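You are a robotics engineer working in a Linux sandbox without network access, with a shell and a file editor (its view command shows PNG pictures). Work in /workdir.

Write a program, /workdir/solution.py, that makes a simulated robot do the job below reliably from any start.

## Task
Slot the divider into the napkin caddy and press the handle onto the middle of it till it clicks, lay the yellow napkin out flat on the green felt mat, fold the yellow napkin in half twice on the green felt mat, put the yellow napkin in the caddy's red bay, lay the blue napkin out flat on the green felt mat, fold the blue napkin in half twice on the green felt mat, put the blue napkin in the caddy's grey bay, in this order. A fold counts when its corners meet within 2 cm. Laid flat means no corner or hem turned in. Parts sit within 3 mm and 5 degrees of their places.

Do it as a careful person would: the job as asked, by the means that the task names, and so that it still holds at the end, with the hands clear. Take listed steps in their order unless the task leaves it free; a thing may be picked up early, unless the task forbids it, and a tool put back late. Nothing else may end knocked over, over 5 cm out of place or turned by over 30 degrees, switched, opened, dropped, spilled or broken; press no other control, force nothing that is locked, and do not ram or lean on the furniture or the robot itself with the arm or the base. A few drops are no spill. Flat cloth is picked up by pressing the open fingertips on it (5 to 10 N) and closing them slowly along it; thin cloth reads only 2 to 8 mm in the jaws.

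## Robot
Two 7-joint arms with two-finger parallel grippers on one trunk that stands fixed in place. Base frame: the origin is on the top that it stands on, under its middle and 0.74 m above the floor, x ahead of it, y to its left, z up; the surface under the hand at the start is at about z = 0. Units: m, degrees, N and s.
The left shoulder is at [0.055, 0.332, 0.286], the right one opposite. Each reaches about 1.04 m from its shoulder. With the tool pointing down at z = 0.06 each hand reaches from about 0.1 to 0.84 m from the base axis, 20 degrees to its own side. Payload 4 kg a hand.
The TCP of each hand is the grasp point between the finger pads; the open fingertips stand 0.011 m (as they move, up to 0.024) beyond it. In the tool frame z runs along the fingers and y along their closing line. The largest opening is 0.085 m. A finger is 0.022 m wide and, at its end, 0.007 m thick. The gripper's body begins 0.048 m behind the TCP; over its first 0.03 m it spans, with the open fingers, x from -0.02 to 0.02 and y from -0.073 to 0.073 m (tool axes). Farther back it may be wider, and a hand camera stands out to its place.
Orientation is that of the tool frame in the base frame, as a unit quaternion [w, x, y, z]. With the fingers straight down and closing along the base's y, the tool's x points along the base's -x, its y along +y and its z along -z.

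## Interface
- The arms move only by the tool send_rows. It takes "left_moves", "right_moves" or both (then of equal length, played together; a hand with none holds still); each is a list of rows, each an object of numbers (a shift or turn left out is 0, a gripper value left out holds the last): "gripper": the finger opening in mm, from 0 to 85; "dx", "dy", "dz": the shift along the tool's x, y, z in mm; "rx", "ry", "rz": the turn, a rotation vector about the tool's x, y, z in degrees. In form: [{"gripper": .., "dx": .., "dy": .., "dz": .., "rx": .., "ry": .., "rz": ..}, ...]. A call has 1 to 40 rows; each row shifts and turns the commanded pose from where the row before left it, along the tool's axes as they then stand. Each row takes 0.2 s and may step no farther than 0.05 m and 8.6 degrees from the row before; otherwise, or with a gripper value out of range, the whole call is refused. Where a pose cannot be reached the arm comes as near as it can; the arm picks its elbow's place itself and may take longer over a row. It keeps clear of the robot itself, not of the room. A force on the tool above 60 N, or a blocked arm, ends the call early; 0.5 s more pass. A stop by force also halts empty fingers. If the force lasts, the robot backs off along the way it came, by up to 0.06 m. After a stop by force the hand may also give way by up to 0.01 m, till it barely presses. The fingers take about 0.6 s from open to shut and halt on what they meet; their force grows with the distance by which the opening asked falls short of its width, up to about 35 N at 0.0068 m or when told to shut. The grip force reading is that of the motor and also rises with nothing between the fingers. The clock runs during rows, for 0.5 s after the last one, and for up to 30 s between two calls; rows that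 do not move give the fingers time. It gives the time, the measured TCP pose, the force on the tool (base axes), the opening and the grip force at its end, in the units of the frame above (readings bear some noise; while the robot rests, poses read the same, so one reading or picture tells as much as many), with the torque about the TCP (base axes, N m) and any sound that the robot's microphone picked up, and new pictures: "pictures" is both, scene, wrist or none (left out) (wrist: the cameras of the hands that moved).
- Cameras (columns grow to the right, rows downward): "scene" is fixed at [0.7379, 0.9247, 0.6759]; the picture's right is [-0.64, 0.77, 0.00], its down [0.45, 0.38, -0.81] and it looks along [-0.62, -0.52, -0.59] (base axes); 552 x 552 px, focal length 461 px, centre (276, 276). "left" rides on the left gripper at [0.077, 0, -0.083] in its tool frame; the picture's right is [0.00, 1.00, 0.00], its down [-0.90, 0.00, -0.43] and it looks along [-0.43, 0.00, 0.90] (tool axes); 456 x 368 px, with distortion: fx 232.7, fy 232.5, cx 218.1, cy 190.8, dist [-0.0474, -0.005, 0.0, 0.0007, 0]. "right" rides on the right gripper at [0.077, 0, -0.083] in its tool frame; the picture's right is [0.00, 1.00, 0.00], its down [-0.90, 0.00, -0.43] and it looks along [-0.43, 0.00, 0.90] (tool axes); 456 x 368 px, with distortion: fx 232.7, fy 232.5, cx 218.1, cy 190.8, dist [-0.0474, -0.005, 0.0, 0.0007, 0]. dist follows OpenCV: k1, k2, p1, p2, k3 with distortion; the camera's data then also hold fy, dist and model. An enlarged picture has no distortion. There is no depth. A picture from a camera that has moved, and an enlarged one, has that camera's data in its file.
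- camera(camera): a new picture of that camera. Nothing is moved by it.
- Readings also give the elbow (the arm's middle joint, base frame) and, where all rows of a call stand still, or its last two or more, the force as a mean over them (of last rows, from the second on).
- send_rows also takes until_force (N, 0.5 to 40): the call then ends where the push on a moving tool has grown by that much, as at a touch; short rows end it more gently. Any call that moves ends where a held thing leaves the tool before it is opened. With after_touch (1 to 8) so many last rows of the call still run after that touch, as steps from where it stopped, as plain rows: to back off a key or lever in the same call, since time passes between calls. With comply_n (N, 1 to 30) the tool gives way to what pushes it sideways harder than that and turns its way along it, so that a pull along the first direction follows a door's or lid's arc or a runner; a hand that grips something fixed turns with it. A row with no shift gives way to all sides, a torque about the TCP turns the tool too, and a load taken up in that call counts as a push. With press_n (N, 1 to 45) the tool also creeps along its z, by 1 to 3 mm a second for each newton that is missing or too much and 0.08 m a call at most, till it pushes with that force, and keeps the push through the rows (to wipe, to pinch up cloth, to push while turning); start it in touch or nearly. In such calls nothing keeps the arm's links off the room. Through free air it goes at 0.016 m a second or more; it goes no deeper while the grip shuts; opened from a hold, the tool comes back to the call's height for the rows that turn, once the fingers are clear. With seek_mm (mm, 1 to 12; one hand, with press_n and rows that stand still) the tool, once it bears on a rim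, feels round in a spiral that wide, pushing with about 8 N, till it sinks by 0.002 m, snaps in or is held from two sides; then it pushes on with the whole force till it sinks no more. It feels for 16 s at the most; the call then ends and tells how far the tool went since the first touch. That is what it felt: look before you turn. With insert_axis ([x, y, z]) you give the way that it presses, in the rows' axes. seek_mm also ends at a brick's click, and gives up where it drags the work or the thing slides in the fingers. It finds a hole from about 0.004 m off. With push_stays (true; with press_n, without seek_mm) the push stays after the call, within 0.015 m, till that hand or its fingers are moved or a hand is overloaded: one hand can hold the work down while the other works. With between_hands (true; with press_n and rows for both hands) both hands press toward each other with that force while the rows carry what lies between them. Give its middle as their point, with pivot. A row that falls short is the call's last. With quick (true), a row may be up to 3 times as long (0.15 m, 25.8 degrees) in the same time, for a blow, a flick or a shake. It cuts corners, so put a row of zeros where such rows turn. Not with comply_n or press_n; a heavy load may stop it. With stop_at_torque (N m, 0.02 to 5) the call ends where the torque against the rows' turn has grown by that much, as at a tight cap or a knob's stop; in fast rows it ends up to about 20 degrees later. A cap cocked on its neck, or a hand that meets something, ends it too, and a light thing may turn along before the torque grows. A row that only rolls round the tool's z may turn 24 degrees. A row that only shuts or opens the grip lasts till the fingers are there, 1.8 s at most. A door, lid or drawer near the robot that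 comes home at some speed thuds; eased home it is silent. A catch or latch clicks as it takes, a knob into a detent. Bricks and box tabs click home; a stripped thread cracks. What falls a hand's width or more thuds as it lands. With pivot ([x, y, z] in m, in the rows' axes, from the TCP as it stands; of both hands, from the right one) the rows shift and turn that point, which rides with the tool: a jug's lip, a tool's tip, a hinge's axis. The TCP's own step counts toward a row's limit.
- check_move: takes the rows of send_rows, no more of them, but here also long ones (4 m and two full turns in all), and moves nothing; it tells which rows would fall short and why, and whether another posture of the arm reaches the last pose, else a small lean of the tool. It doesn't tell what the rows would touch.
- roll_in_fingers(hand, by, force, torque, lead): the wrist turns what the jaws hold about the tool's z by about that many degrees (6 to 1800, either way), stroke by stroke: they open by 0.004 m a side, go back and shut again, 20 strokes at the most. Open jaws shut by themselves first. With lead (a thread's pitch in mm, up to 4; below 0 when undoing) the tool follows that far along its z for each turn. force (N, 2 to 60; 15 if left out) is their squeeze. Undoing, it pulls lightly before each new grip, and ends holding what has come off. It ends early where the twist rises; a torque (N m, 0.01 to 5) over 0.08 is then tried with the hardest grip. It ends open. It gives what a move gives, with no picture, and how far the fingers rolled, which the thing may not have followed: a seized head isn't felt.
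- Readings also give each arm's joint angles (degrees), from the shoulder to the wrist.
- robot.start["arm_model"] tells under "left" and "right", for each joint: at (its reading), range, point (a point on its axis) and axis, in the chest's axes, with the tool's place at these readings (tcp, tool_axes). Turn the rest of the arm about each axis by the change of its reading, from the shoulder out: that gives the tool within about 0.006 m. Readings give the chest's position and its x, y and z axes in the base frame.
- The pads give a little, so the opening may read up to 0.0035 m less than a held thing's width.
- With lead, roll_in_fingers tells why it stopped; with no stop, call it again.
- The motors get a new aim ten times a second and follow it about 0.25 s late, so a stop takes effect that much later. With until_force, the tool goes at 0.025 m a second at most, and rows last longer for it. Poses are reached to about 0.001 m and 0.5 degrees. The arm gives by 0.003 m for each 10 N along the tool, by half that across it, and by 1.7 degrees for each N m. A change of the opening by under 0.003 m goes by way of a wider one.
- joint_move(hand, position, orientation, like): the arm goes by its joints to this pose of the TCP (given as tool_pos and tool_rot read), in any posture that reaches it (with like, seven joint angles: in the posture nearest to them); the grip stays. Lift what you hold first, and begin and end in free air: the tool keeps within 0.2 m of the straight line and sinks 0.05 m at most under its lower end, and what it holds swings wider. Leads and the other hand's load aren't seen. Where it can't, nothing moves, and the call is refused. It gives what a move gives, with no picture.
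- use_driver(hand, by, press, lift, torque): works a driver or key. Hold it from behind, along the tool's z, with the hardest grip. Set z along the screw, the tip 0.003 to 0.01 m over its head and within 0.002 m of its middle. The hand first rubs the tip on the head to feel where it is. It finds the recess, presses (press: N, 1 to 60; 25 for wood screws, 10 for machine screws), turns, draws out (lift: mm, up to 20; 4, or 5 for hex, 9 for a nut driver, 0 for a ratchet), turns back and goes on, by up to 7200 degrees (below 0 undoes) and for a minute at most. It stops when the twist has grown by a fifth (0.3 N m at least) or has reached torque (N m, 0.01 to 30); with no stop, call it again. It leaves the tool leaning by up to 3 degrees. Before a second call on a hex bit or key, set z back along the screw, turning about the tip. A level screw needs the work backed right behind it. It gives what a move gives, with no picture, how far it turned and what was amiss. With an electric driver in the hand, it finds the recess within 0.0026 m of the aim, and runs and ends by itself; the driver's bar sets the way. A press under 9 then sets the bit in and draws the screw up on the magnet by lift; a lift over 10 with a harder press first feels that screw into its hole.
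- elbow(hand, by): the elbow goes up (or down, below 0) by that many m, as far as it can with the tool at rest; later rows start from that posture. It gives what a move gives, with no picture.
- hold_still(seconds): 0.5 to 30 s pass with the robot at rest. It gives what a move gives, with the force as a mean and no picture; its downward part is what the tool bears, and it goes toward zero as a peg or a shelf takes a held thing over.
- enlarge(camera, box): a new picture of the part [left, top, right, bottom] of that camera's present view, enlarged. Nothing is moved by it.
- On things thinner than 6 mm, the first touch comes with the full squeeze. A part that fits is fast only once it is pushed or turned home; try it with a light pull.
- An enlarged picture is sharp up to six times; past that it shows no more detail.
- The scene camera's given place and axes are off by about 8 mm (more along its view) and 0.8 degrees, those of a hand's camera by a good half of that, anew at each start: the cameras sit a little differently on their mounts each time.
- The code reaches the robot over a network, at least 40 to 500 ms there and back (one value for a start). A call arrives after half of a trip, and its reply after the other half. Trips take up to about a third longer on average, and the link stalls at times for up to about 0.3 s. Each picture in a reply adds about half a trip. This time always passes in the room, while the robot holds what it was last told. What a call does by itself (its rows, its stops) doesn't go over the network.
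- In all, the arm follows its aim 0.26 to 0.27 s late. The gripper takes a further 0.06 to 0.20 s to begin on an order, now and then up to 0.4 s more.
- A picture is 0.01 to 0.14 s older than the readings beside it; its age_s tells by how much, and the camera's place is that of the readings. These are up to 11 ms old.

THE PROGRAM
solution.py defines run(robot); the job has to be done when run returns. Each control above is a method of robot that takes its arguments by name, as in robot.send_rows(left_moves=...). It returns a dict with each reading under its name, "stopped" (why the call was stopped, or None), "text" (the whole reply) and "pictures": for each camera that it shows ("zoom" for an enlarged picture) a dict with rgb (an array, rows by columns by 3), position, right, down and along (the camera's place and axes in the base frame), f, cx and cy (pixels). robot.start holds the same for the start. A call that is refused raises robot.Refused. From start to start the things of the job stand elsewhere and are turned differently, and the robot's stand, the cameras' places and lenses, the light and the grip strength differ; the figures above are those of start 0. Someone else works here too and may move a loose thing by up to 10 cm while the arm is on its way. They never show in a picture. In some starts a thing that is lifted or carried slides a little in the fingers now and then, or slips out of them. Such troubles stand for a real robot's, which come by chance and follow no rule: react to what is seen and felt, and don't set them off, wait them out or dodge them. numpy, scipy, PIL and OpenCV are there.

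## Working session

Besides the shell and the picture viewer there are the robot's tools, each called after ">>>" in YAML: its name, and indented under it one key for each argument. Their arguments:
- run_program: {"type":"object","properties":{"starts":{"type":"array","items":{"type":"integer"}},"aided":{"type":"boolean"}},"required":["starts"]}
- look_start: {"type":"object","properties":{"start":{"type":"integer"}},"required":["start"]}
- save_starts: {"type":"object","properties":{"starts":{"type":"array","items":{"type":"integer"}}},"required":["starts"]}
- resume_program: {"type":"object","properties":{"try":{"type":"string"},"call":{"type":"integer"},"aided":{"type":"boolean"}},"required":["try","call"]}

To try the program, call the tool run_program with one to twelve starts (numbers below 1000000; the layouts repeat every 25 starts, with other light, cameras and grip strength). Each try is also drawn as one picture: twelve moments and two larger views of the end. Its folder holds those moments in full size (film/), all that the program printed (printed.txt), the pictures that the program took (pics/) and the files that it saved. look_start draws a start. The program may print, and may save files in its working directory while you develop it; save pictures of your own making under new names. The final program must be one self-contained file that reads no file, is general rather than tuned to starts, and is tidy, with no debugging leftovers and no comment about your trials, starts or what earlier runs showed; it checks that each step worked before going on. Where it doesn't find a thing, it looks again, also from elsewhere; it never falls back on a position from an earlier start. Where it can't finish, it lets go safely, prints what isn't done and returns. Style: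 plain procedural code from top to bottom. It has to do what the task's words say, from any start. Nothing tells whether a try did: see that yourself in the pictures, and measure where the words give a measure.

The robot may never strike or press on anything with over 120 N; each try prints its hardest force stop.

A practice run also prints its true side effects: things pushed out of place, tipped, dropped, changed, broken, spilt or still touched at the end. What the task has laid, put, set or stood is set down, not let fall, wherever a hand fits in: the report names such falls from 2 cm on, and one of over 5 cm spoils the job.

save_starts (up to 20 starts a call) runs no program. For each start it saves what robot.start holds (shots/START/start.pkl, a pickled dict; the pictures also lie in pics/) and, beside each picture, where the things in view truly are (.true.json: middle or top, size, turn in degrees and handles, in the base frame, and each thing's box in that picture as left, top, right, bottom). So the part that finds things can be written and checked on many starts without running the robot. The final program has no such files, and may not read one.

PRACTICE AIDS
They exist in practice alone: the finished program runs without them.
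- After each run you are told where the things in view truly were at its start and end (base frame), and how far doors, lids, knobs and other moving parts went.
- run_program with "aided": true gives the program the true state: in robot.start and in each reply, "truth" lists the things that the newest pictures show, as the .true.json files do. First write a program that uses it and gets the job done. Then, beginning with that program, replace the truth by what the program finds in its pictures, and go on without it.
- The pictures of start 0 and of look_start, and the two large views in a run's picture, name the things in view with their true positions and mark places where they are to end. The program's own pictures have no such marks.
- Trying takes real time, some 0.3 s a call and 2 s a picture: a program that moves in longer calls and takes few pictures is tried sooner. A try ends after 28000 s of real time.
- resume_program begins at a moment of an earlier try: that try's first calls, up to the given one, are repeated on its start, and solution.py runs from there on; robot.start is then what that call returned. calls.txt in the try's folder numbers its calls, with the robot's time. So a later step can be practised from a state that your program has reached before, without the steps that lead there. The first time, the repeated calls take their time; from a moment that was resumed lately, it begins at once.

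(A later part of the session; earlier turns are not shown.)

```bash
cd /workdir && cat src/70_fold.py src/80_run.py src/90_dev.py exp/s2.py exp/all.py exp/go.py tools/b.sh
```

```text
# ---------------------------------------------------------------- folding

# How a napkin that hangs by its middle line is laid down: the fingertips' way from where its hems end up, and their height.
FOLDING_ARC = [(-0.06, 0.125), (0, 0.107), (0.05, 0.082), (0.09, 0.045), (0.116, 0.014), (0.146, 0.014), (0.146, 0.07)]
# How a folded napkin is drawn into its bay: the fingertips' way from the bay's middle, their height, and the fingers' pitch.
STOWING_ARC = [(-0.125, 0.2, 0), (-0.125, 0.113, 0), (-0.05, 0.083, 5), (0, 0.052, 10), (0.024, 0.022, 5), (0.026, 0.04, 5), (0.03, 0.12, 5)]
# How much the fingers take of the doubled napkin's end, and of the quartered napkin's fold.
END_DEPTH, FOLD_DEPTH = 0.052, 0.056


def planned(*request):
    cost, ways = fit_ways(*request)
    dev_log("plan", sys._getframe(1).f_code.co_name, cost, *[np.round(np.array(w)[[0, 3, -3], 3:]).astype(int).tolist() for w in (ways or {}).values()])  # DEV
    if cost > 100:
        raise Setback("the napkin or its place is out of reach")
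    return ways


def rectangle_of(napkin, course):
    """The middle, heading and half sizes (along and across that heading) of the rectangle that fits the outline."""
    line = napkin["outline"][::2]
    middle, _, angle = cv2.minAreaRect((line * 1000).astype(np.float32))
    middle, course = np.array(middle) / 1000, course + wrap(angle - course, 90)

    def misses(x):
        return (np.abs((line - x[:2]) @ turn("z", 500 * x[2])[:2, :2]) - x[3:]).max(1)

    half = np.abs((line - middle) @ turn("z", course)[:2, :2]).max(0)
    x = least_squares(misses, np.r_[middle, course / 500, half], loss="soft_l1", f_scale=0.002).x
    return x[:2], 500 * x[2], x[3:]


def lies_folded(napkin, folds):
    """Whether the outline is that of a napkin that is folded so many times, edge on edge."""
    middle, course, half = rectangle_of(napkin, 90)
    corners = middle + (half * [[1, 1], [-1, 1], [-1, -1], [1, -1]]) @ turn("z", course)[:2, :2].T
    gap = np.linalg.norm(np.linspace(corners, np.roll(corners, -1, 0), 12).reshape(-1, 1, 2) - napkin["outline"], axis=2).min(1).max()
    dev_log("NOTE", "rect", folds, *(2000 * half).round().astype(int), "g%d" % (1000 * gap))  # DEV
    return gap < 0.018 and np.abs(half - (SIDE / 2 / folds, SIDE / 4)).max() < 0.007


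def first_fold(square):
    """Lift the flat napkin by its middle line and lay it down doubled, with the fold toward +x."""
    middle, line = square.mean(0) + (0.002, 0), 90 + wrap(heading(square[1] - square[0]), 90)
    hem = np.array([min(STATE["mat"][0][0] + 0.036, 0.265), STATE["mat"][0][1] - 0.012])
    places = [(middle, MAT_TOP, line), (middle, 0.07, line), (middle, 0.145, line)] + [(hem + (ahead, 0), z, 90) for ahead, z in FOLDING_ARC]
    wanted = {hand: [stance(xy + sign * (SIDE / 2 - (0.019 if i else 0.017)) * toward(yaw), z, yaw) for i, (xy, z, yaw) in enumerate(places)]
              for hand, sign in zip(HANDS, (1, -1))}
    ways = planned(wanted, [(0, 15, 0), (5, 15, 10)] + [(10, 20, 20)] * 4 + [(8, 20, 15), (5, 20, 10), (8, 20, 10), (8, 20, 15)])
    pinch(ways, 50)
    move(stages(ways, 1, 4), step=0.02)
    check_hold(HANDS)
    move(stages(ways, 4, -2), step=0.015)
    check_hold(HANDS)
    let_go(stages(ways, -2))
    return hem + (0.066, 0)


def edge_stances(edge, out, depth):
    """Where the left hand touches down and hovers to take an edge: one fingertip so deep on the cloth, the other just beside it."""
    return [stance(edge + (0.006 - depth) / 2 * out, z, heading(out) + 90, -DEV.get('lean', 3.5) * out) for z in (MAT_TOP, 0.07)]


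def take_edge(ways, out, depth):
    """One fingertip holds the cloth down while the other slides in on the mat and gathers all layers of the edge against it."""
    width = 1000 * depth + 6
    touch_down(ways, width, 8)
    step = STATE["aim"]["left"][1].T @ np.r_[-out, 0] * (width / 2 - 3) / 8
    rows = [dict(zip(("gripper", "dx", "dy", "dz"), (float(mm), *step.tolist()))) for mm in np.linspace(width, 0, 9)[1:]]
    send({"left": rows + [{"dz": 0.0}] * 3}, press_n=8)
    dev_snap("shut", present("left")[:3] + 0.01 * UP, 0.08)  # DEV
    check_hold(ways)


def second_fold(middle, course, half):
    """Take the doubled napkin's end toward +y and turn it over onto the other end."""
    out, arm = toward(course), half[0] - END_DEPTH
    arc = [(0.75 * arm, 0.45 * arm, -15), (0.1 * arm, 0.9 * arm, -5), (-0.55 * arm, 0.75 * arm, 10), (0.005 - arm, 0.04, 10),
           (-0.003 - arm, 0.022, 10), (-0.07 - arm, 0.02, 5), (-0.075 - arm, 0.07, 5)]
    wanted = edge_stances(middle + half[0] * out, out, END_DEPTH)
    wanted += [stance(middle + s * out, z, course + 90, pitch * out) for s, z, pitch in arc]
    ways = planned({"left": wanted}, [(0, 5, 0), (5, 10, 5)] + [(0, 6, 8)] * 7)
    take_edge(ways, out, END_DEPTH)
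    move(stages(ways, 2, -2), step=0.015)
    check_hold(ways)
    let_go(stages(ways, -2), 50)
    return middle - half[0] / 2 * out


def bay_of(colour):
    """The middle of a napkin's bay, and the way along the divider that leads away from the robot."""
    middle, axes = STATE["caddy"]
    return middle[:2] + (1 if colour == "yellow" else -1) * BAY_MIDDLE * axes[:2, 0], np.sign(axes[1, 1]) * axes[:2, 1]


def plan_stowing(colour, flip):
    bay, out = bay_of(colour)
    return planned({"left": [stance(bay + s * out, z, heading(out) + 90, -pitch * out) for s, z, pitch in STOWING_ARC]},
                   [(5, 10, 16)] * 3 + [(0, 6, 10)] * 4, [flip])


def stow(colour, middle, course, half):
    """Lift the folded napkin by its last fold, draw it in over the caddy's rim and lay it on the bay's floor."""
    course += DEV.get("end", 0)  # DEV
    out = toward(course)
    edge = middle + half[int(DEV.get("end", 0) % 180 > 0)] * out
    lifting = [stance(edge - s * out, z, course + 90) for s, z in ((0.062, 0.05), (0.1, 0.11), (0.1, 0.2))]
    ways = planned({"left": edge_stances(edge, out, FOLD_DEPTH) + lifting}, [(0, 5, 0), (5, 10, 5), (5, 10, 8)] + [(10, 10, 10)] * 2)
    flip = 180 * round(wrap(ways["left"][0][3] - course - 90) / 180)
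    take_edge(ways, out, FOLD_DEPTH)
    move(stages(ways, 2), step=0.02)
    check_hold(ways)
    travel({"left": plan_stowing(colour, flip)["left"][0]}, step=0.025, settle=4)
    dev_snap("hang", present("left")[:3] - 0.05 * UP, 0.11); dev_truth(colour + " napkin", "hang"); dev_mark("hang")  # DEV
    check_hold(ways)
    refind_caddy([close_up("scene", corners_of(STATE["caddy"], CADDY_HALF + 0.03)), snapshot("left")])
    ways = plan_stowing(colour, flip)
    move(stages(ways, 0, -2), step=0.015)
    dev_snap("in", np.r_[bay_of(colour)[0], 0.02], 0.11)  # DEV
    check_hold(ways)
    let_go(stages(ways, -2), 50)
    return bay_of(colour)[0]


# ---------------------------------------------------------------- the job

def clear_hands():
    """Set down over the table what the hands hold, let go of it, and lift them."""
    holding = [hand for hand in HANDS if STATE["grip"][hand] == 0 and opening(hand) > 0.0005]
    back = max([0] + [present(hand)[0] - STATE["mat"][0][0] - 0.1 for hand in holding if present(hand)[2] > 0.05])
    if back > 0 and STATE["fitted"] == 2:
        play({hand: track_through([present(hand), present(hand) - [back, 0, 0, 0, 0, 0]]) for hand in HANDS}, step=0.02)
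    if holding:
        play({hand: track_through([present(hand), at_height(present(hand), min(0.015, present(hand)[2]))]) for hand in holding},
             step=0.005, until_force=6)
    for hand in holding:
        set_grip([hand], min(85, 1000 * opening(hand) + 25))
    play({hand: track_through([present(hand), at_height(present(hand), max(0.13, present(hand)[2]))]) for hand in HANDS}, step=0.02)


def attempt(step, *arguments):
    """What a step gives, or None if it meets a setback; then the hands let go."""
    try:
        return step(*arguments)
    except (Setback, STATE["robot"].Refused) as setback:
        dev_error()  # DEV
        print("Setback:", setback)
    for _ in range(3):
        try:
            clear_hands()
            break
        except (Setback, STATE["robot"].Refused) as setback:
            dev_error()  # DEV
            print("Setback while letting go:", setback)
    return None


def succeeds(step, *arguments):
    """Try a step a few times, each time from a new look."""
    return any(attempt(lambda: step(*arguments) or True) for _ in range(5))


def advance(colour, memory):
    """Look at a napkin and do what comes next for it. Gives True once it lies folded in its bay."""
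    DEV["colour"] = colour  # DEV
    if memory["stage"] == 3:
        dev_bay(colour)  # DEV
        return True
    near, memory["near"] = memory["near"], None
    napkin = look_at_napkin(colour, near)
    memory["near"] = napkin["middle"]
    dev_look(colour, napkin, memory)  # DEV
    if memory["stage"] >= 2 and lies_folded(napkin, 2):
        stow(colour, *rectangle_of(napkin, 90))
        memory["stage"] = 3
    elif memory["stage"] >= 1 and lies_folded(napkin, 1):
        memory["stage"] = 2
        memory["near"] = second_fold(*rectangle_of(napkin, 90))
    else:
        memory["stage"] = 0
        square = flatten_once(napkin, memory)
        if square is not None:
            memory["stage"] = 1
            memory["near"] = first_fold(square)
    return False


def fold_and_stow(colour):
    memory = {"stage": 0, "near": None, "trailed": None, "missed": [], "tried": [], "slides": 0}
    memory = STATE.setdefault("memory " + colour, memory)  # DEV
    return any(attempt(advance, colour, memory) for _ in range(60))


def run(robot):
    begin(robot)
    steps = [("find the mat and the caddy", succeeds, survey), ("slot in the divider", succeeds, slot_divider),
             ("press on the handle", succeeds, press_handle)]
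    steps += [(f"lay out, fold and stow the {colour} napkin", fold_and_stow, colour) for colour in NAPKINS]
    for i, (_, do, what) in enumerate(steps):
        if not do(what):
            print("Not done:", "; ".join(name for name, _, _ in steps[i:]))
            break
        dev_mark("step%d" % i)  # DEV
    else:
        print("The caddy is assembled and both napkins lie folded in their bays.")
    attempt(travel, REST)


# ---------------------------------------------------------------- DEV
import pickle, os, time, traceback, sys
np.set_printoptions(precision=4, suppress=True, linewidth=220)
DEV = {"n": 0, "calls": 0, "truth": {}, "t0": time.time()}
def dev_log(*a):
    if DEV.get("offline"):
        if DEV["offline"] > 1: print(*a)
        return
    with open("log.txt", "a") as f: print("[%d %.0fs]" % (DEV["calls"], STATE["reply"]["t"]), *[round(float(x), 4) if isinstance(x, (float, np.floating)) else x for x in a], file=f)
def dev_view(view):
    DEV["n"] += 1
    view["id"] = "%03d_%s_%s" % (DEV["calls"], view["camera"], sys._getframe(2).f_code.co_name)
    view["truth"] = dict(DEV["truth"]); view["mat"] = STATE.get("mat"); view["caddy"] = STATE.get("caddy")
    os.makedirs("v", exist_ok=True)
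    pickle.dump(view, open("v/%s.pkl" % view["id"], "wb"))
def dev_img(name, rgb):
    if DEV.get("offline"): DEV["img"] = rgb; return
    os.makedirs("d", exist_ok=True)
    cv2.imwrite("d/%03d_%s.png" % (DEV["calls"], name), np.clip(rgb, 0, 255).astype(np.uint8)[:, :, ::-1])
def dev_snap(name, p, half=0.2, camera="scene"):
    p = np.r_[p, 0][:3]
    v = close_up(camera, [p + half * np.array(d) for d in np.r_[np.eye(3), -np.eye(3)]])
    im = v["rgb"].copy()
    for n, t in DEV["truth"].items():
        if n.endswith("napkin"):
            for i, u in enumerate(project(v, t["own_corners"]).astype(int)):
                cv2.circle(im, tuple(map(int, u)), 3, (255, 0, 0), 1); cv2.putText(im, str(i), (int(u[0]) + 4, int(u[1]) - 4), 0, 0.45, (255, 0, 0))
    dev_img(name, im)
def dev_truth(name, tag=""):
    t = DEV["truth"].get(name)
    if t:
        dev_log("TRUTH", tag, name, *[t[k] for k in ("own_corners", "lies_open", "top_z", "centre", "yaw", "tilt") if k in t])
    return t
def dev_mark(tag):
    dev_log("MARK", tag, "real", round(time.time() - DEV["t0"]))
    pickle.dump({k: v for k, v in STATE.items() if k != "robot"}, open("state_%03d.pkl" % DEV["calls"], "wb"))
class DevRobot:
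    def __init__(self, robot):
        self.r = robot; self.start = robot.start; self.Refused = robot.Refused
        DEV["truth"].update({t["name"]: t for t in robot.start.get("truth", [])})
    def __getattr__(self, name):
        def call(**kw):
            r = getattr(self.r, name)(**kw); DEV["calls"] += 1
            DEV["truth"].update({t["name"]: t for t in r.get("truth", [])})
            if "t" in r:
                hs = [h for h in HANDS if h + "_moves" in kw or kw.get("hand") == h]
                st = [f.name for f in traceback.extract_stack()[:-1] if f.filename.endswith("solution.py") and f.name not in ("send", "play", "run")]
                extra = {k: r[k] for k in r if not k.startswith(("left_", "right_", "chest", "stopped")) and "allow" not in k and k not in ("text", "t", "truth", "pictures")}
                with open("calls.log", "a") as f:
                    print(DEV["calls"], r["t"], ">".join(st[-3:]), [len(v) for k, v in kw.items() if k.endswith("moves")][:1], {k: v for k, v in kw.items() if not k.endswith("moves")} or "",
                          *["%s %s w%.1f F%s j%d/%d" % (h[0].upper(), ",".join("%.1f" % (1000 * x) for x in r[h + "_tool_pos"]), ",".join("%.1f" % x for x in r[h + "_contact_force"]) and 1000 * r[h + "_grip_width"], ",".join("%.1f" % x for x in r[h + "_contact_force"]), r[h + "_joint angles"][1], r[h + "_joint angles"][2]) for h in hs], (r["stopped"] or "")[:110], extra or "", file=f)
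            return r
        return call
def dev_resume(robot):
    """Restore the state that was saved at the moment this run resumes from."""
    import glob
    if robot.start.get("t", 1) == 0: return False
    for f in sorted(glob.glob("/workdir/runs/*/state_*.pkl"), reverse=True):
        s = pickle.load(open(f, "rb"))
        if -0.3 < robot.start["t"] - s["reply"]["t"] < 6 and all(np.allclose(s["reply"][h + "_joint angles"], robot.start[h + "_joint angles"], atol=0.8) for h in HANDS):
            STATE.update(s); STATE.update(robot=robot, reply=robot.start); DEV["calls"] = int(f[-7:-4]); dev_log("RESUMED", f); return True
    raise SystemExit("no state %s" % {k: v for k, v in robot.start.items() if k == "t" or "joint" in k})
def dev_napkin(name, nap, colour, picks=(), tips=None, truth=None):
    im = np.clip(nap["rgb"] * 1.4, 0, 255).astype(np.uint8).copy()
    px = lambda p: tuple(int(v) for v in cell_of(nap, np.asarray(p)[:2]))
    for p in nap["outline"][::4]: im[px(p)[::-1]] = (255, 255, 255)
    for t in tips if tips is not None else tips_of(nap):
        cv2.circle(im, px(t["at"]), 2, (0, 255, 255), 1)
        cv2.putText(im, "%d" % (100 * t["score"] if "score" in t else t["angle"]), px(t["at"] - 0.018 * t["inward"] + [-0.008, 0.004]), 0, 0.38, (0, 255, 255))
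    t = (truth or DEV["truth"]).get(colour + " napkin")
    for i, c in enumerate(t["own_corners"] if t else []):
        cv2.circle(im, px(c), 4, (255, 0, 0), 1); cv2.putText(im, str(i), px(np.array(c) + [0.005, -0.003, 0]), 0, 0.45, (255, 0, 0))
    for p in picks: cv2.drawMarker(im, px(p), (255, 0, 255), cv2.MARKER_TILTED_CROSS, 8, 2)
    c = np.clip(cell_of(nap, (nap["outline"].min(0) + nap["outline"].max(0)) / 2), 200, max(200, len(im) - 200))
    dev_img(name, im[c[1] - 200:c[1] + 200, c[0] - 200:c[0] + 200])
def dev_tips(tag, hands=HANDS, half=0.05):
    for h in hands:
        p, r = measured(h); dev_snap(tag + h[0], p + 0.024 * r[:, 2] + 0.015 * r[:, 0], half, h)
def dev_fit(name, views, pose, share):
    dev_log("fit", name, pose[0], round(heading(pose[1][:, 0]), 2), "tilt", round(np.degrees(pose[1][2, 0]), 2), round(share, 2))
    for j, v in enumerate(views):
        im = np.clip(v["rgb"] * 1.3, 0, 255).astype(np.uint8)
        for (i, w, line, sights, count), miss in zip(*DEV["seen"]):
            if w is v:
                a, b = project(v, pose[0] + line @ pose[1].T)
                for u in (a, b): cv2.circle(im, tuple(int(round(x)) for x in u), 2, (0, 128, 255), 1)
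                for u, m in zip(project(v, v["pos"] + sights @ v["axes"]), miss):
                    cv2.circle(im, tuple(int(round(x)) for x in u), 1, (0, 255, 0) if abs(m) < 1.2 else (255, 0, 255), -1)
        dev_img("fit%s%d" % (name, j), im)
def dev_error():
    e = sys.exc_info()
    dev_log("ERROR", repr(e[1]), " > ".join("%s:%d" % (f.name, f.lineno) for f in traceback.extract_tb(e[2])[-5:]))
def dev_pairs(colour):
    c = np.array(dev_truth(colour + " napkin")["own_corners"]); return sorted(int(1000 * np.linalg.norm(c[i] - c[j])) for i in range(4) for j in range(i))
def dev_look(colour, napkin, memory):
    p = dev_pairs(colour); dev_mark("look")
    if memory["stage"]:
        dev_log("NOTE", "F%d@%d" % (memory["stage"], DEV["calls"]), *(p[:2] if memory["stage"] == 1 else p[-1:])); dev_napkin("fold%d" % memory["stage"], napkin, colour, tips=[])
    if STATE["reply"]["t"] > DEV.get("until", 1e9) + 100 * bool(memory["stage"]): raise TimeoutError
def dev_bay(colour):
    b = bay_of(colour)[0]; look_down("left", b, 0.3); dev_snap("bay", np.r_[b, 0.01], 0.11, "left"); dev_snap("bayside", np.r_[b, 0.02], 0.1)
    dev_log("NOTE", "BAY", DEV.get("end", 0), dev_pairs(colour)[-1])
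job = run
def share():
    t=np.array(STATE['reply']['left_ft_torque']);f=np.array(STATE['reply']['left_contact_force']);return round(1000*(t[0]-0.022*f[1])/f[2]),f[1],f[2]
def stow2(nap,end=0,depth=0.056,lean=3,lean1=6,press=12,pitch=0,flip=False,drag=0):
    middle,course,half=rectangle_of(nap,90);out=toward(course+end);edge=middle+half[0]*out;w0=1000*depth+6
    ways={'left':[stance(edge+(0.006-depth)/2*out,z,course-90,-lean*out) for z in (MAT_TOP,0.07)]+[stance(edge-s*out,z,course-90) for s,z in ((0.062,0.05),(0.1,0.11),(0.1,0.2))]}
    ways=planned(ways,[(0,5,0),(5,10,5),(5,10,8)]+[(10,10,10)]*2,[0])
    touch_down(ways,w0,press);send({'left':[{'dz':0.0}]*2},press_n=press);dev_log('W',opening('left'),measured('left')[0][2],share())
    for k,mms in enumerate(np.linspace(w0,0,9)[1:].reshape(2,4)):
        inw=STATE['aim']['left'][1].T@np.r_[-out,0];rx=(lean1-lean)/8*-np.sign(inw[1])
        rows=[dict(zip(('gripper','dx','dy','dz','rx'),(float(mm),*(inw*(w0/2-3+drag)/8).tolist(),float(rx)))) for mm in mms]
        send({'left':rows+[{'dz':0.0}]*(1+2*k)},press_n=press);dev_log('W',opening('left'),measured('left')[0][1:],share(),present('left')[4:])
        dev_snap('shut',present('left')[:3]+0.01*UP,0.08);dev_truth('yellow napkin')
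    move(stages(ways,2),step=0.02)
    bay,o=bay_of('yellow')
    arc=[(-0.125,0.2,pitch/2),(-0.125,0.113,pitch),(-0.05,0.083,pitch),(0,0.052,pitch),(0.032,0.022,pitch/2),(0.034,0.04,0),(0.034,0.12,0)]
    ways=planned({'left':[stance(bay+s*o,z,heading(o)-90,p*o) for s,z,p in arc]},[(5,10,16)]*3+[(0,6,10)]*4,[0])
    travel({'left':ways['left'][0]},step=0.025);dev_snap('hang',present('left')[:3]-0.05*UP,0.11);dev_log('W',opening('left'))
    move(stages(ways,1,-2),step=0.015);let_go(stages(ways,-2),50);dev_bay('yellow')
def run(robot):
    robot=DevRobot(robot);dev_resume(robot);DEV['colour']='yellow'
    v=[dict(pitch=25),dict(end=180,lean=3.3,lean1=8)][VAR];dev_log('VAR',v)
    try: stow2(napkin_in(snapshot('left'),'yellow',(0.33,0.3)),**v)
    except Exception: dev_error()
def run(robot):
    robot=DevRobot(robot)
    k=int(robot.start['pictures']['scene']['rgb'].sum());DEV['until']=640;DEV['end']=180*(k%2)
    try: job(robot)
    except Exception: dev_error()
def run(robot):
    robot=DevRobot(robot);dev_resume(robot)
    colour='blue' if 'memory blue' in STATE else 'yellow';DEV['until']=robot.start['t']+30
    try: fold_and_stow(colour);dev_mark('stowed')
    except Exception: dev_error()
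cd /workdir; (echo "import glob; VAR=max(int(f.split('/')[-1][:3]) for f in glob.glob('/workdir/runs/*') if glob.glob(f+'/film.png'))-$(ls runs | tail -n 1 | cut -c1-3 | sed 's/^0*//')"; cat exp/common.py exp/$1.py) > /tmp/main.py; python3 tools/build.py dev /tmp/main.py; rm -f view/a.png; date +%T
```

```bash
cd /workdir && cat src/20_vision.py | head -130; cat src/30_survey.py; grep -n "def \|^[A-Z_]* *[=,]" src/40_caddy.py; cat /tmp/m.py; cat tools/sum.py; cat exp/common.py | head -30
```

```text
# ---------------------------------------------------------------- seeing

# Colours as ranges of log(red / green) and log(blue / green).
COLOURS = {
    "yellow": ((0.05, 0.45), (-2.5, -0.68)), "blue": ((-0.75, -0.1), (0.1, 0.7)),
    "felt": ((-0.45, -0.11), (-0.36, -0.06)), "table": ((-0.07, 0.18), (-0.3, -0.02)), "teal": ((-2, -0.55), (-0.25, 0.08)),
    "red": ((0.58, 1.3), (-0.4, 0.1)), "wood": ((0.18, 0.6), (-1.2, -0.38)), "brown": ((0.15, 0.53), (-0.42, -0.1))}
FELT = np.array([46.0, 59.0, 47.5])


def balanced(rgb, camera):
    return np.clip(np.round(rgb * STATE["gain"][camera]), 0, 255).astype(np.uint8)


def view_of(picture, camera):
    """A picture with its camera's data; for a hand's camera also the pixels that the fingers leave free."""
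    view = {"camera": camera, "rgb": balanced(picture["rgb"], camera), "given_pos": np.array(picture["position"]),
            "given_axes": np.array([picture["right"], picture["down"], picture["along"]]),
            "f": np.array([picture["f"], picture.get("fy", picture["f"])]),
            "centre": np.array([picture["cx"], picture["cy"]]) - 0.5, "dist": np.array(picture.get("dist", [0.0] * 5))}
    view["pos"], view["axes"] = mounted(view, STATE["mount"][camera])
    view["free"] = np.ones(view["rgb"].shape[:2], np.uint8)
    if camera in HANDS:
        rot = view["given_axes"].T @ CAMERA_AXES
        view["tool"] = view["given_pos"] - rot @ CAMERA_AT, rot
        jaw = opening(camera) / 2
        end = TCP_TO_TIP + 0.002 - 0.013 * (jaw / 0.0425) ** 2
        boxes = [(0.013, (jaw - 0.002, jaw + 0.016), (-0.03, end)), (0.021, (jaw - 0.002, jaw + 0.036), (-0.04, end - 0.036)),
                 (0.021, (0, 0.075), (-0.07, -0.045))]
        for side in (1, -1):
            for half, ys, zs in boxes:
                box = np.array([[x, side * y, z] for x in (-half, half) for y in ys for z in zs])
                outline = project(dict(view, dist=np.zeros(5)), view["tool"][0] + box @ rot.T)
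                cv2.fillConvexPoly(view["free"], cv2.convexHull(outline.round().astype(np.int32)), 0)
    return view


def mounted(view, error):
    """A camera's place and axes, corrected by its mounting error (shift and turn in its own axes)."""
    axes = view["given_axes"]
    return view["given_pos"] + error[:3] @ axes, Rotation.from_rotvec(error[3:]).as_matrix() @ axes


def project(view, points):
    local = (np.asarray(points) - view["pos"]) @ view["axes"].T
    xy = np.clip(local[..., :2] / np.maximum(local[..., 2:], 1e-3), -1.8, 1.8)
    k1, k2, p1, p2, _ = view["dist"]
    x, y, r2 = xy[..., 0], xy[..., 1], np.minimum((xy ** 2).sum(-1), 3)
    radial = 1 + k1 * r2 + k2 * r2 ** 2
    bent = np.stack([x * radial + 2 * p1 * x * y + p2 * (r2 + 2 * x * x), y * radial + p1 * (r2 + 2 * y * y) + 2 * p2 * x * y], -1)
    return bent * view["f"] + view["centre"]


def rays(view, pixels):
    xy = ((np.reshape(pixels, (-1, 1, 2)) - view["centre"]) / view["f"]).astype(float)
    xy = cv2.undistortPoints(xy, np.eye(3), view["dist"])[:, 0]
    return np.c_[xy, np.ones(len(xy))] @ view["axes"]


def on_level(view, pixels, z):
    d = rays(view, pixels)
    return view["pos"] + d * ((z - view["pos"][2]) / d[:, 2])[:, None]


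def sample(view, points):
    """The colours at a two-dimensional array of points in the room, and which of them are in sight."""
    pixels = project(view, points).astype(np.float32)
    rgb = cv2.remap(view["rgb"].astype(np.float32), pixels, None, cv2.INTER_LINEAR, borderMode=cv2.BORDER_REPLICATE)
    return rgb, cv2.remap(view["free"], pixels, None, cv2.INTER_NEAREST) > 0


def level_grid(middle, half, z, cell):
    ticks = np.arange(-half, half, cell)
    return np.stack(np.broadcast_arrays(middle[0] + ticks[None], middle[1] + ticks[:, None], z), -1)


def chroma(rgb):
    log = np.log(np.asarray(rgb, np.float32) + 4)
    return log[..., 0] - log[..., 1], log[..., 2] - log[..., 1]


def coloured(rgb, name):
    (red, blue), (reds, blues) = chroma(rgb), COLOURS[name]
    return (red > reds[0]) & (red < reds[1]) & (blue > blues[0]) & (blue < blues[1]) & (np.max(rgb, -1) > 16)


def disc(radius):
    return cv2.getStructuringElement(cv2.MORPH_ELLIPSE, (2 * radius + 1, 2 * radius + 1))


def opened(mask, radius):
    return cv2.morphologyEx(mask.astype(np.uint8), cv2.MORPH_OPEN, disc(radius)) > 0


def closed(mask, radius):
    return cv2.morphologyEx(mask.astype(np.uint8), cv2.MORPH_CLOSE, disc(radius)) > 0


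def largest(mask):
    labels, count = ndimage.label(mask)
    return labels == 1 + np.argmax(np.bincount(labels.ravel())[1:]) if count else mask


def snapshot(camera):
    view = view_of(STATE["robot"].camera(camera=camera)["pictures"][camera], camera)
    dev_view(view)  # DEV
    return view


def close_up(camera, points):
    """An enlarged picture of the part of a camera's view that holds these points."""
    lens = STATE["lens"][camera]
    if camera in HANDS:
        pos, rot = measured(camera)
        lens = dict(lens, given_pos=pos + rot @ CAMERA_AT, given_axes=CAMERA_AXES @ rot.T)
    lens["pos"], lens["axes"] = mounted(lens, STATE["mount"][camera])
    size = np.array(lens["rgb"].shape[1::-1])
    pixels = project(lens, np.reshape(points, (-1, 3)))
    low = np.clip(pixels.min(0), 0, size - 40)
    high = np.clip(pixels.max(0), low + 40, size)
    box = [int(v) for v in (*low, *high)]
    view = view_of(STATE["robot"].enlarge(camera=camera, box=box)["pictures"]["zoom"], camera)
    dev_view(view)  # DEV
    return view


def square_round(middle, half, z):
    return np.array([[middle[0] + a * half, middle[1] + b * half, z] for a in (-1, 1) for b in (-1, 1)])


# ---------------------------------------------------------------- finding the mat and the caddy's parts

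# Half sizes. The caddy's x points to its red bay; the divider's and the handle's z point up when they are in place.
MAT_HALF = np.array([0.183, 0.173, MAT_TOP / 2])
CADDY_HALF = np.array([0.185, 0.095, 0.02])
DIVIDER_HALF = np.array([0.107, 0.0035, 0.035])
HANDLE_HALF = np.array([0.045, 0.011, 0.011])
BAY_HALF, BAY_MIDDLE, FLOOR, RIM = 0.0875, 0.0905, 0.006, 0.04
LYING = (0.02, 0.02, 0, 0, 0, 10)
MAT_LOOKOUTS = [(0.27, 0.4), (0.3, 0.2), (0.25, 0.6)]


def felt_ends(inner, outer):
    return coloured(inner, "felt") & coloured(outer, "table") & (outer.sum(-1) > 1.5 * inner.sum(-1))


def wood_ends(inner, outer):
    return coloured(inner, "wood") & (coloured(outer, "table") | coloured(outer, "felt") | coloured(outer, "red"))


def mat_edges(eye):
    return box_outline(MAT_HALF, eye, felt_ends)


def divider_edges(eye):
    return box_outline(DIVIDER_HALF, eye, wood_ends)


def caddy_edges(eye):
    """The caddy's outline, and the lines where its walls hide or meet the bays' floors."""
    edges, inside = box_outline(CADDY_HALF, eye, wood_ends), CADDY_HALF - 0.007
    for outward in np.array([[1, 0, 0], [-1, 0, 0], [0, 1, 0], [0, -1, 0]]):
        middle, along = outward * inside, np.cross(UP, outward) * (inside - 0.012)
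        middle[2] = (RIM if (eye - middle) @ outward > 0 else FLOOR) - CADDY_HALF[2]
        edges.append((middle - along, middle + along, -outward, wood_ends))
    return edges


def rough_mat(view):
    a, b, _ = MAT_HALF
    pose, score = find_shape(view, [("felt", MAT_TOP, [(0, 0, a + 0.03, b + 0.03, -1), (0, 0, a, b, 1)])], (0.2, 0.35), 0.35, 90, 0.005)
    return (pose[0] + MAT_HALF * UP, turn("z", wrap(heading(pose[1][:, 0]), 90))) if score > 0.4 else None


def rough_caddy(view):
    a, b, _ = CADDY_HALF
    rim = [(0, 0, a + 0.04, b + 0.04, -0.4), (0, 0, a + 0.02, b + 0.02, 0), (0, 0, a, b, 1), (0, 0, a - 0.009, b - 0.009, 0)]
    floor = [(0, 0, a + 0.03, b + 0.03, -0.3), (BAY_MIDDLE, 0, BAY_HALF, BAY_HALF, 0.3)]
    pose, score = find_shape(view, [("wood", RIM, rim), ("red", FLOOR, floor)], STATE["mat"][0], 0.45, cell=0.004)
    dev_log("rough caddy", pose[0], heading(pose[1][:, 0]), score)  # DEV
    return (pose[0] + CADDY_HALF * UP, pose[1]) if score > 0.4 else None


def look_down(hand, target, height, yaw=None):
    """A picture from above a point, with the other hand out of the way."""
    aside = REST[OTHER[hand]]
    travel({hand: viewpoint(hand, target, height, yaw, aside), OTHER[hand]: aside}, settle=4, grip=85)
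    return snapshot(hand)


def search(rough, view, places, name):
    """Find a thing roughly in a picture, or else in pictures from above other places."""
    pose = rough(view)
    for place in places:
        if pose is None:
            pose = rough(look_down("left", place, 0.48))
    if pose is None:
        raise Setback(f"the {name} is not in sight")
    return pose


def note_caddy(pose):
    """Keep the caddy's pose, and the room that it and the parts fitted so far take up."""
    STATE["caddy"] = pose
    STATE["obstacles"] = [(pose[0] + z * UP, pose[1], np.array(half)) for z, half in (
        (0, CADDY_HALF), (0.021, DIVIDER_HALF[[1, 0, 2]]), (0.055, HANDLE_HALF[[1, 0, 2]]))][:1 + STATE["fitted"]]


def survey():
    """Find the mat and the caddy, and calibrate the cameras on their edges."""
    travel(REST, grip=85)
    STATE["mount"] = dict.fromkeys(CAMERAS, np.zeros(6))
    scene = snapshot("scene")
    STATE["mat"] = from_afar = search(rough_mat, scene, MAT_LOOKOUTS, "green mat")
    middle = from_afar[0][:2]
    views = [scene] + [look_down(hand, middle + offset, height, yaw) for hand, offset, height, yaw in (
        ("right", (0, 0), 0.42, 150), ("right", (0, 0), 0.36, 70), ("right", (0.06, -0.06), 0.3, -20),
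        ("left", (0.1, 0.08), 0.28, -45), ("left", (0, 0), 0.46, -90))]
    STATE["mat"] = search(rough_mat, views[-1], MAT_LOOKOUTS, "green mat")
    sights = [scene["axes"] @ unit(pose[0] - scene["pos"]) for pose in (STATE["mat"], from_afar)]
    STATE["mount"]["scene"] = np.r_[0, 0, 0, np.cross(*sights)]
    lookouts = middle + np.array([[0, 0.3], [-0.15, 0.3], [0.1, -0.2]])
    views.append(look_down("left", search(rough_caddy, scene, lookouts, "caddy")[0], 0.36, -90))
    caddy = search(rough_caddy, views[-1], lookouts, "caddy")
    views += [look_down("left", *look) for look in ((middle + (0.05, 0.1), 0.42, 10), (caddy[0], 0.3, 90), (middle + (0.03, 0.1), 0.42, 170))]
    (mat, mat_share), (caddy, caddy_share) = fit_things(
        views, [(mat_edges, STATE["mat"], LYING), (caddy_edges, caddy, LYING)], (0.035, 0.012, 0.004), calibrate=True)
    dev_log("survey", mat[0], mat_share, caddy[0], heading(caddy[1][:, 0]), caddy_share)  # DEV
    if mat_share < 0.33 or caddy_share < 0.28:
        raise Setback("the pictures do not agree on the mat and the caddy")
    STATE["mat"] = mat
    for camera in STATE["gain"]:
        samples = [sample(view, level_grid(mat[0], 0.16, MAT_TOP, 0.005)) for view in views if view["camera"] == camera]
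        STATE["gain"][camera] = FELT / np.concatenate([rgb[seen & coloured(rgb, "felt")] for rgb, seen in samples] + [[FELT]]).mean(0)
    dev_log(STATE["gain"])  # DEV
    note_caddy(caddy)


def begin(robot):
    start = robot.start
    STATE.clear()
    STATE.update(robot=robot, reply=start, obstacles=[], fitted=0, heard="", grip=dict.fromkeys(HANDS, 85),
                 mount=dict.fromkeys(CAMERAS, np.zeros(6)), gain=dict.fromkeys(CAMERAS, 1.0))
    STATE["shoulder"] = {hand: np.r_[start["arm_model"][hand]["point"][0][:2], 0] + start["chest position"] for hand in HANDS}
    STATE["aim"] = {hand: measured(hand) for hand in HANDS}
    STATE["lens"] = {camera: view_of(picture, camera) for camera, picture in start["pictures"].items()}


4:DIVIDER_SEAT = np.array([0, 0, FLOOR + DIVIDER_HALF[2] - CADDY_HALF[2]]), turn("z", 90)
5:HANDLE_SEAT = np.array([0, 0, 0.057]), turn("z", 90)
6:BY_THE_END = np.array([-0.096, 0, 0]), np.array([[0, 0, 1], [0, -1, 0], [1, 0, 0]])
7:BY_THE_TOP = np.array([0, 0, 0.032]), np.diag([1, -1, -1])
8:ROUND_THE_HANDLE = np.array([0, 0, 0.016]), np.diag([1, -1, -1])
9:HALF_TURN = np.zeros(3), turn("z", 180)
12:def corners_of(pose, half):
16:def across_the_width(divider):
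22:def either_way(pose):
26:def refind_caddy(views):
39:def rough_divider(view):
50:def exact_divider(view, guess):
56:def rough_handle(view):
64:def exact_handle(view, guess):
84:def find_part(name, rough, exact, half, height):
96:def find_divider():
100:    def contrast(side):
108:def shut_on(hand, thickness, name):
114:def pick_up(name, pose, exact, grasp, width, thickness):
132:def turn_upright(held):
170:def hold_over(seat, held, height, near_yaw):
176:def measure_divider(held, yaw):
188:def hover(seat, held, height, yaw):
199:def clicked():
203:def slot_divider():
231:def press_handle():
import sys;sys.path.insert(0,'/workdir/tools')
from mock import *
DEV['offline']=1;DEV['colour']='x';sol.refind_caddy=lambda v:None
sol.dev_log=lambda *a: print(a[1][:6],"%.0f"%a[2],end=' | ') if a[0]=='plan' else None
for n in range(0,25):
    mock(n);STATE['fitted']=2;note_caddy(STATE['caddy']);print('\n',n,end=' ')
    try:
        c=first_fold(flat_middle()+0.136*np.array([[1,1],[-1,1],[-1,-1],[1,-1]])) if n in (0,3,5) else np.array([min(STATE['mat'][0][0]+0.1,0.33),STATE['mat'][0][1]-0.01])
        c=second_fold(c,90,(0.137,0.068))
        for col in NAPKINS:
            DEV['end']=180*(n%2);stow(col,c,90,(0.07,0.068));travel(REST)
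    except Exception: print(err())
import sys,glob,re,time
P=sys.argv[1] if len(sys.argv)>1 else sorted(glob.glob('/workdir/runs/*'))[-1].split('/')[-1][:3]
print(time.strftime('%T'))
for r in sorted(glob.glob(f'/workdir/runs/{P}*')):
    out=[];last=None
    for l in open(r+'/log.txt'):
        m=re.match(r'\[(\d+) (\d+)s\] (\w+) ?(.*)',l)
        if not m: continue
        c,t,k,rest=m.groups();w=rest.split()
        if k=='share': out.append('|%s:%d%%g%d'%(c,100*float(w[0]),1000*float(w[2])))
        elif k=='choice': out.append(('P' if rest.count('array')==2 else 'T')+('x' if float(w[-1])>=60 else ''))
        elif k=='slide': out.append('S')
        elif k=='blue': out.append('BLUE' if w[0]=='1' else 'YEL')
        elif k=='ERROR': out.append('!'+rest.replace("Setback('the ",'')[:26]+'@'+'>'.join(x.split(':')[0][:8] for x in rest.split(' > ')[-3:]))
        elif k=='NOTE': out.append('{%s}'%rest)
        elif k=='MARK' and w[0] not in('look',): out.append('<%s %s %ss>'%(w[0],c,t))
    print(r.split('start')[-1],' '.join(out))
def top(tag,near=None,side=True):
    colour=DEV['colour']
    nap=look_at_napkin(colour,STATE['mat'][0][:2] if near is None else near);dev_napkin(tag,nap,colour,tips=[])
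    if side: dev_snap('side',np.r_[nap['middle'],0.0],0.05+0.3*np.ptp(nap['outline'],axis=0).max())
    c=np.array(dev_truth(colour+' napkin',tag)['own_corners']);dev_log('PAIRS',sorted(int(1000*np.linalg.norm(c[i]-c[j])) for i in range(4) for j in range(i)),*rectangle_of(nap,0));dev_mark(tag)
    return nap
def which():
    snapshot('scene');DEV['colour']=min(NAPKINS,key=lambda c:np.linalg.norm(DEV['truth'].get(c+' napkin',{'centre':[9,9,9]})['centre']-STATE['mat'][0]))
def dump_yellow():
    snapshot('scene');c=DEV['truth']['yellow napkin']['centre'];to=STATE['caddy'][0][:2]+(0.03,0.06)
    ways=fit_ways({'left':[stance(c,z,0) for z in (0.003,0.1,0.32)]+[stance((0.36,0.5),0.34,0),stance(to,0.34,0),stance(to,0.14,0)]},[(40,20,0)]+[(40,20,20)]*5)[1]
    pinch(ways,70,8);move(stages(ways,1));set_grip(['left'],85)
```

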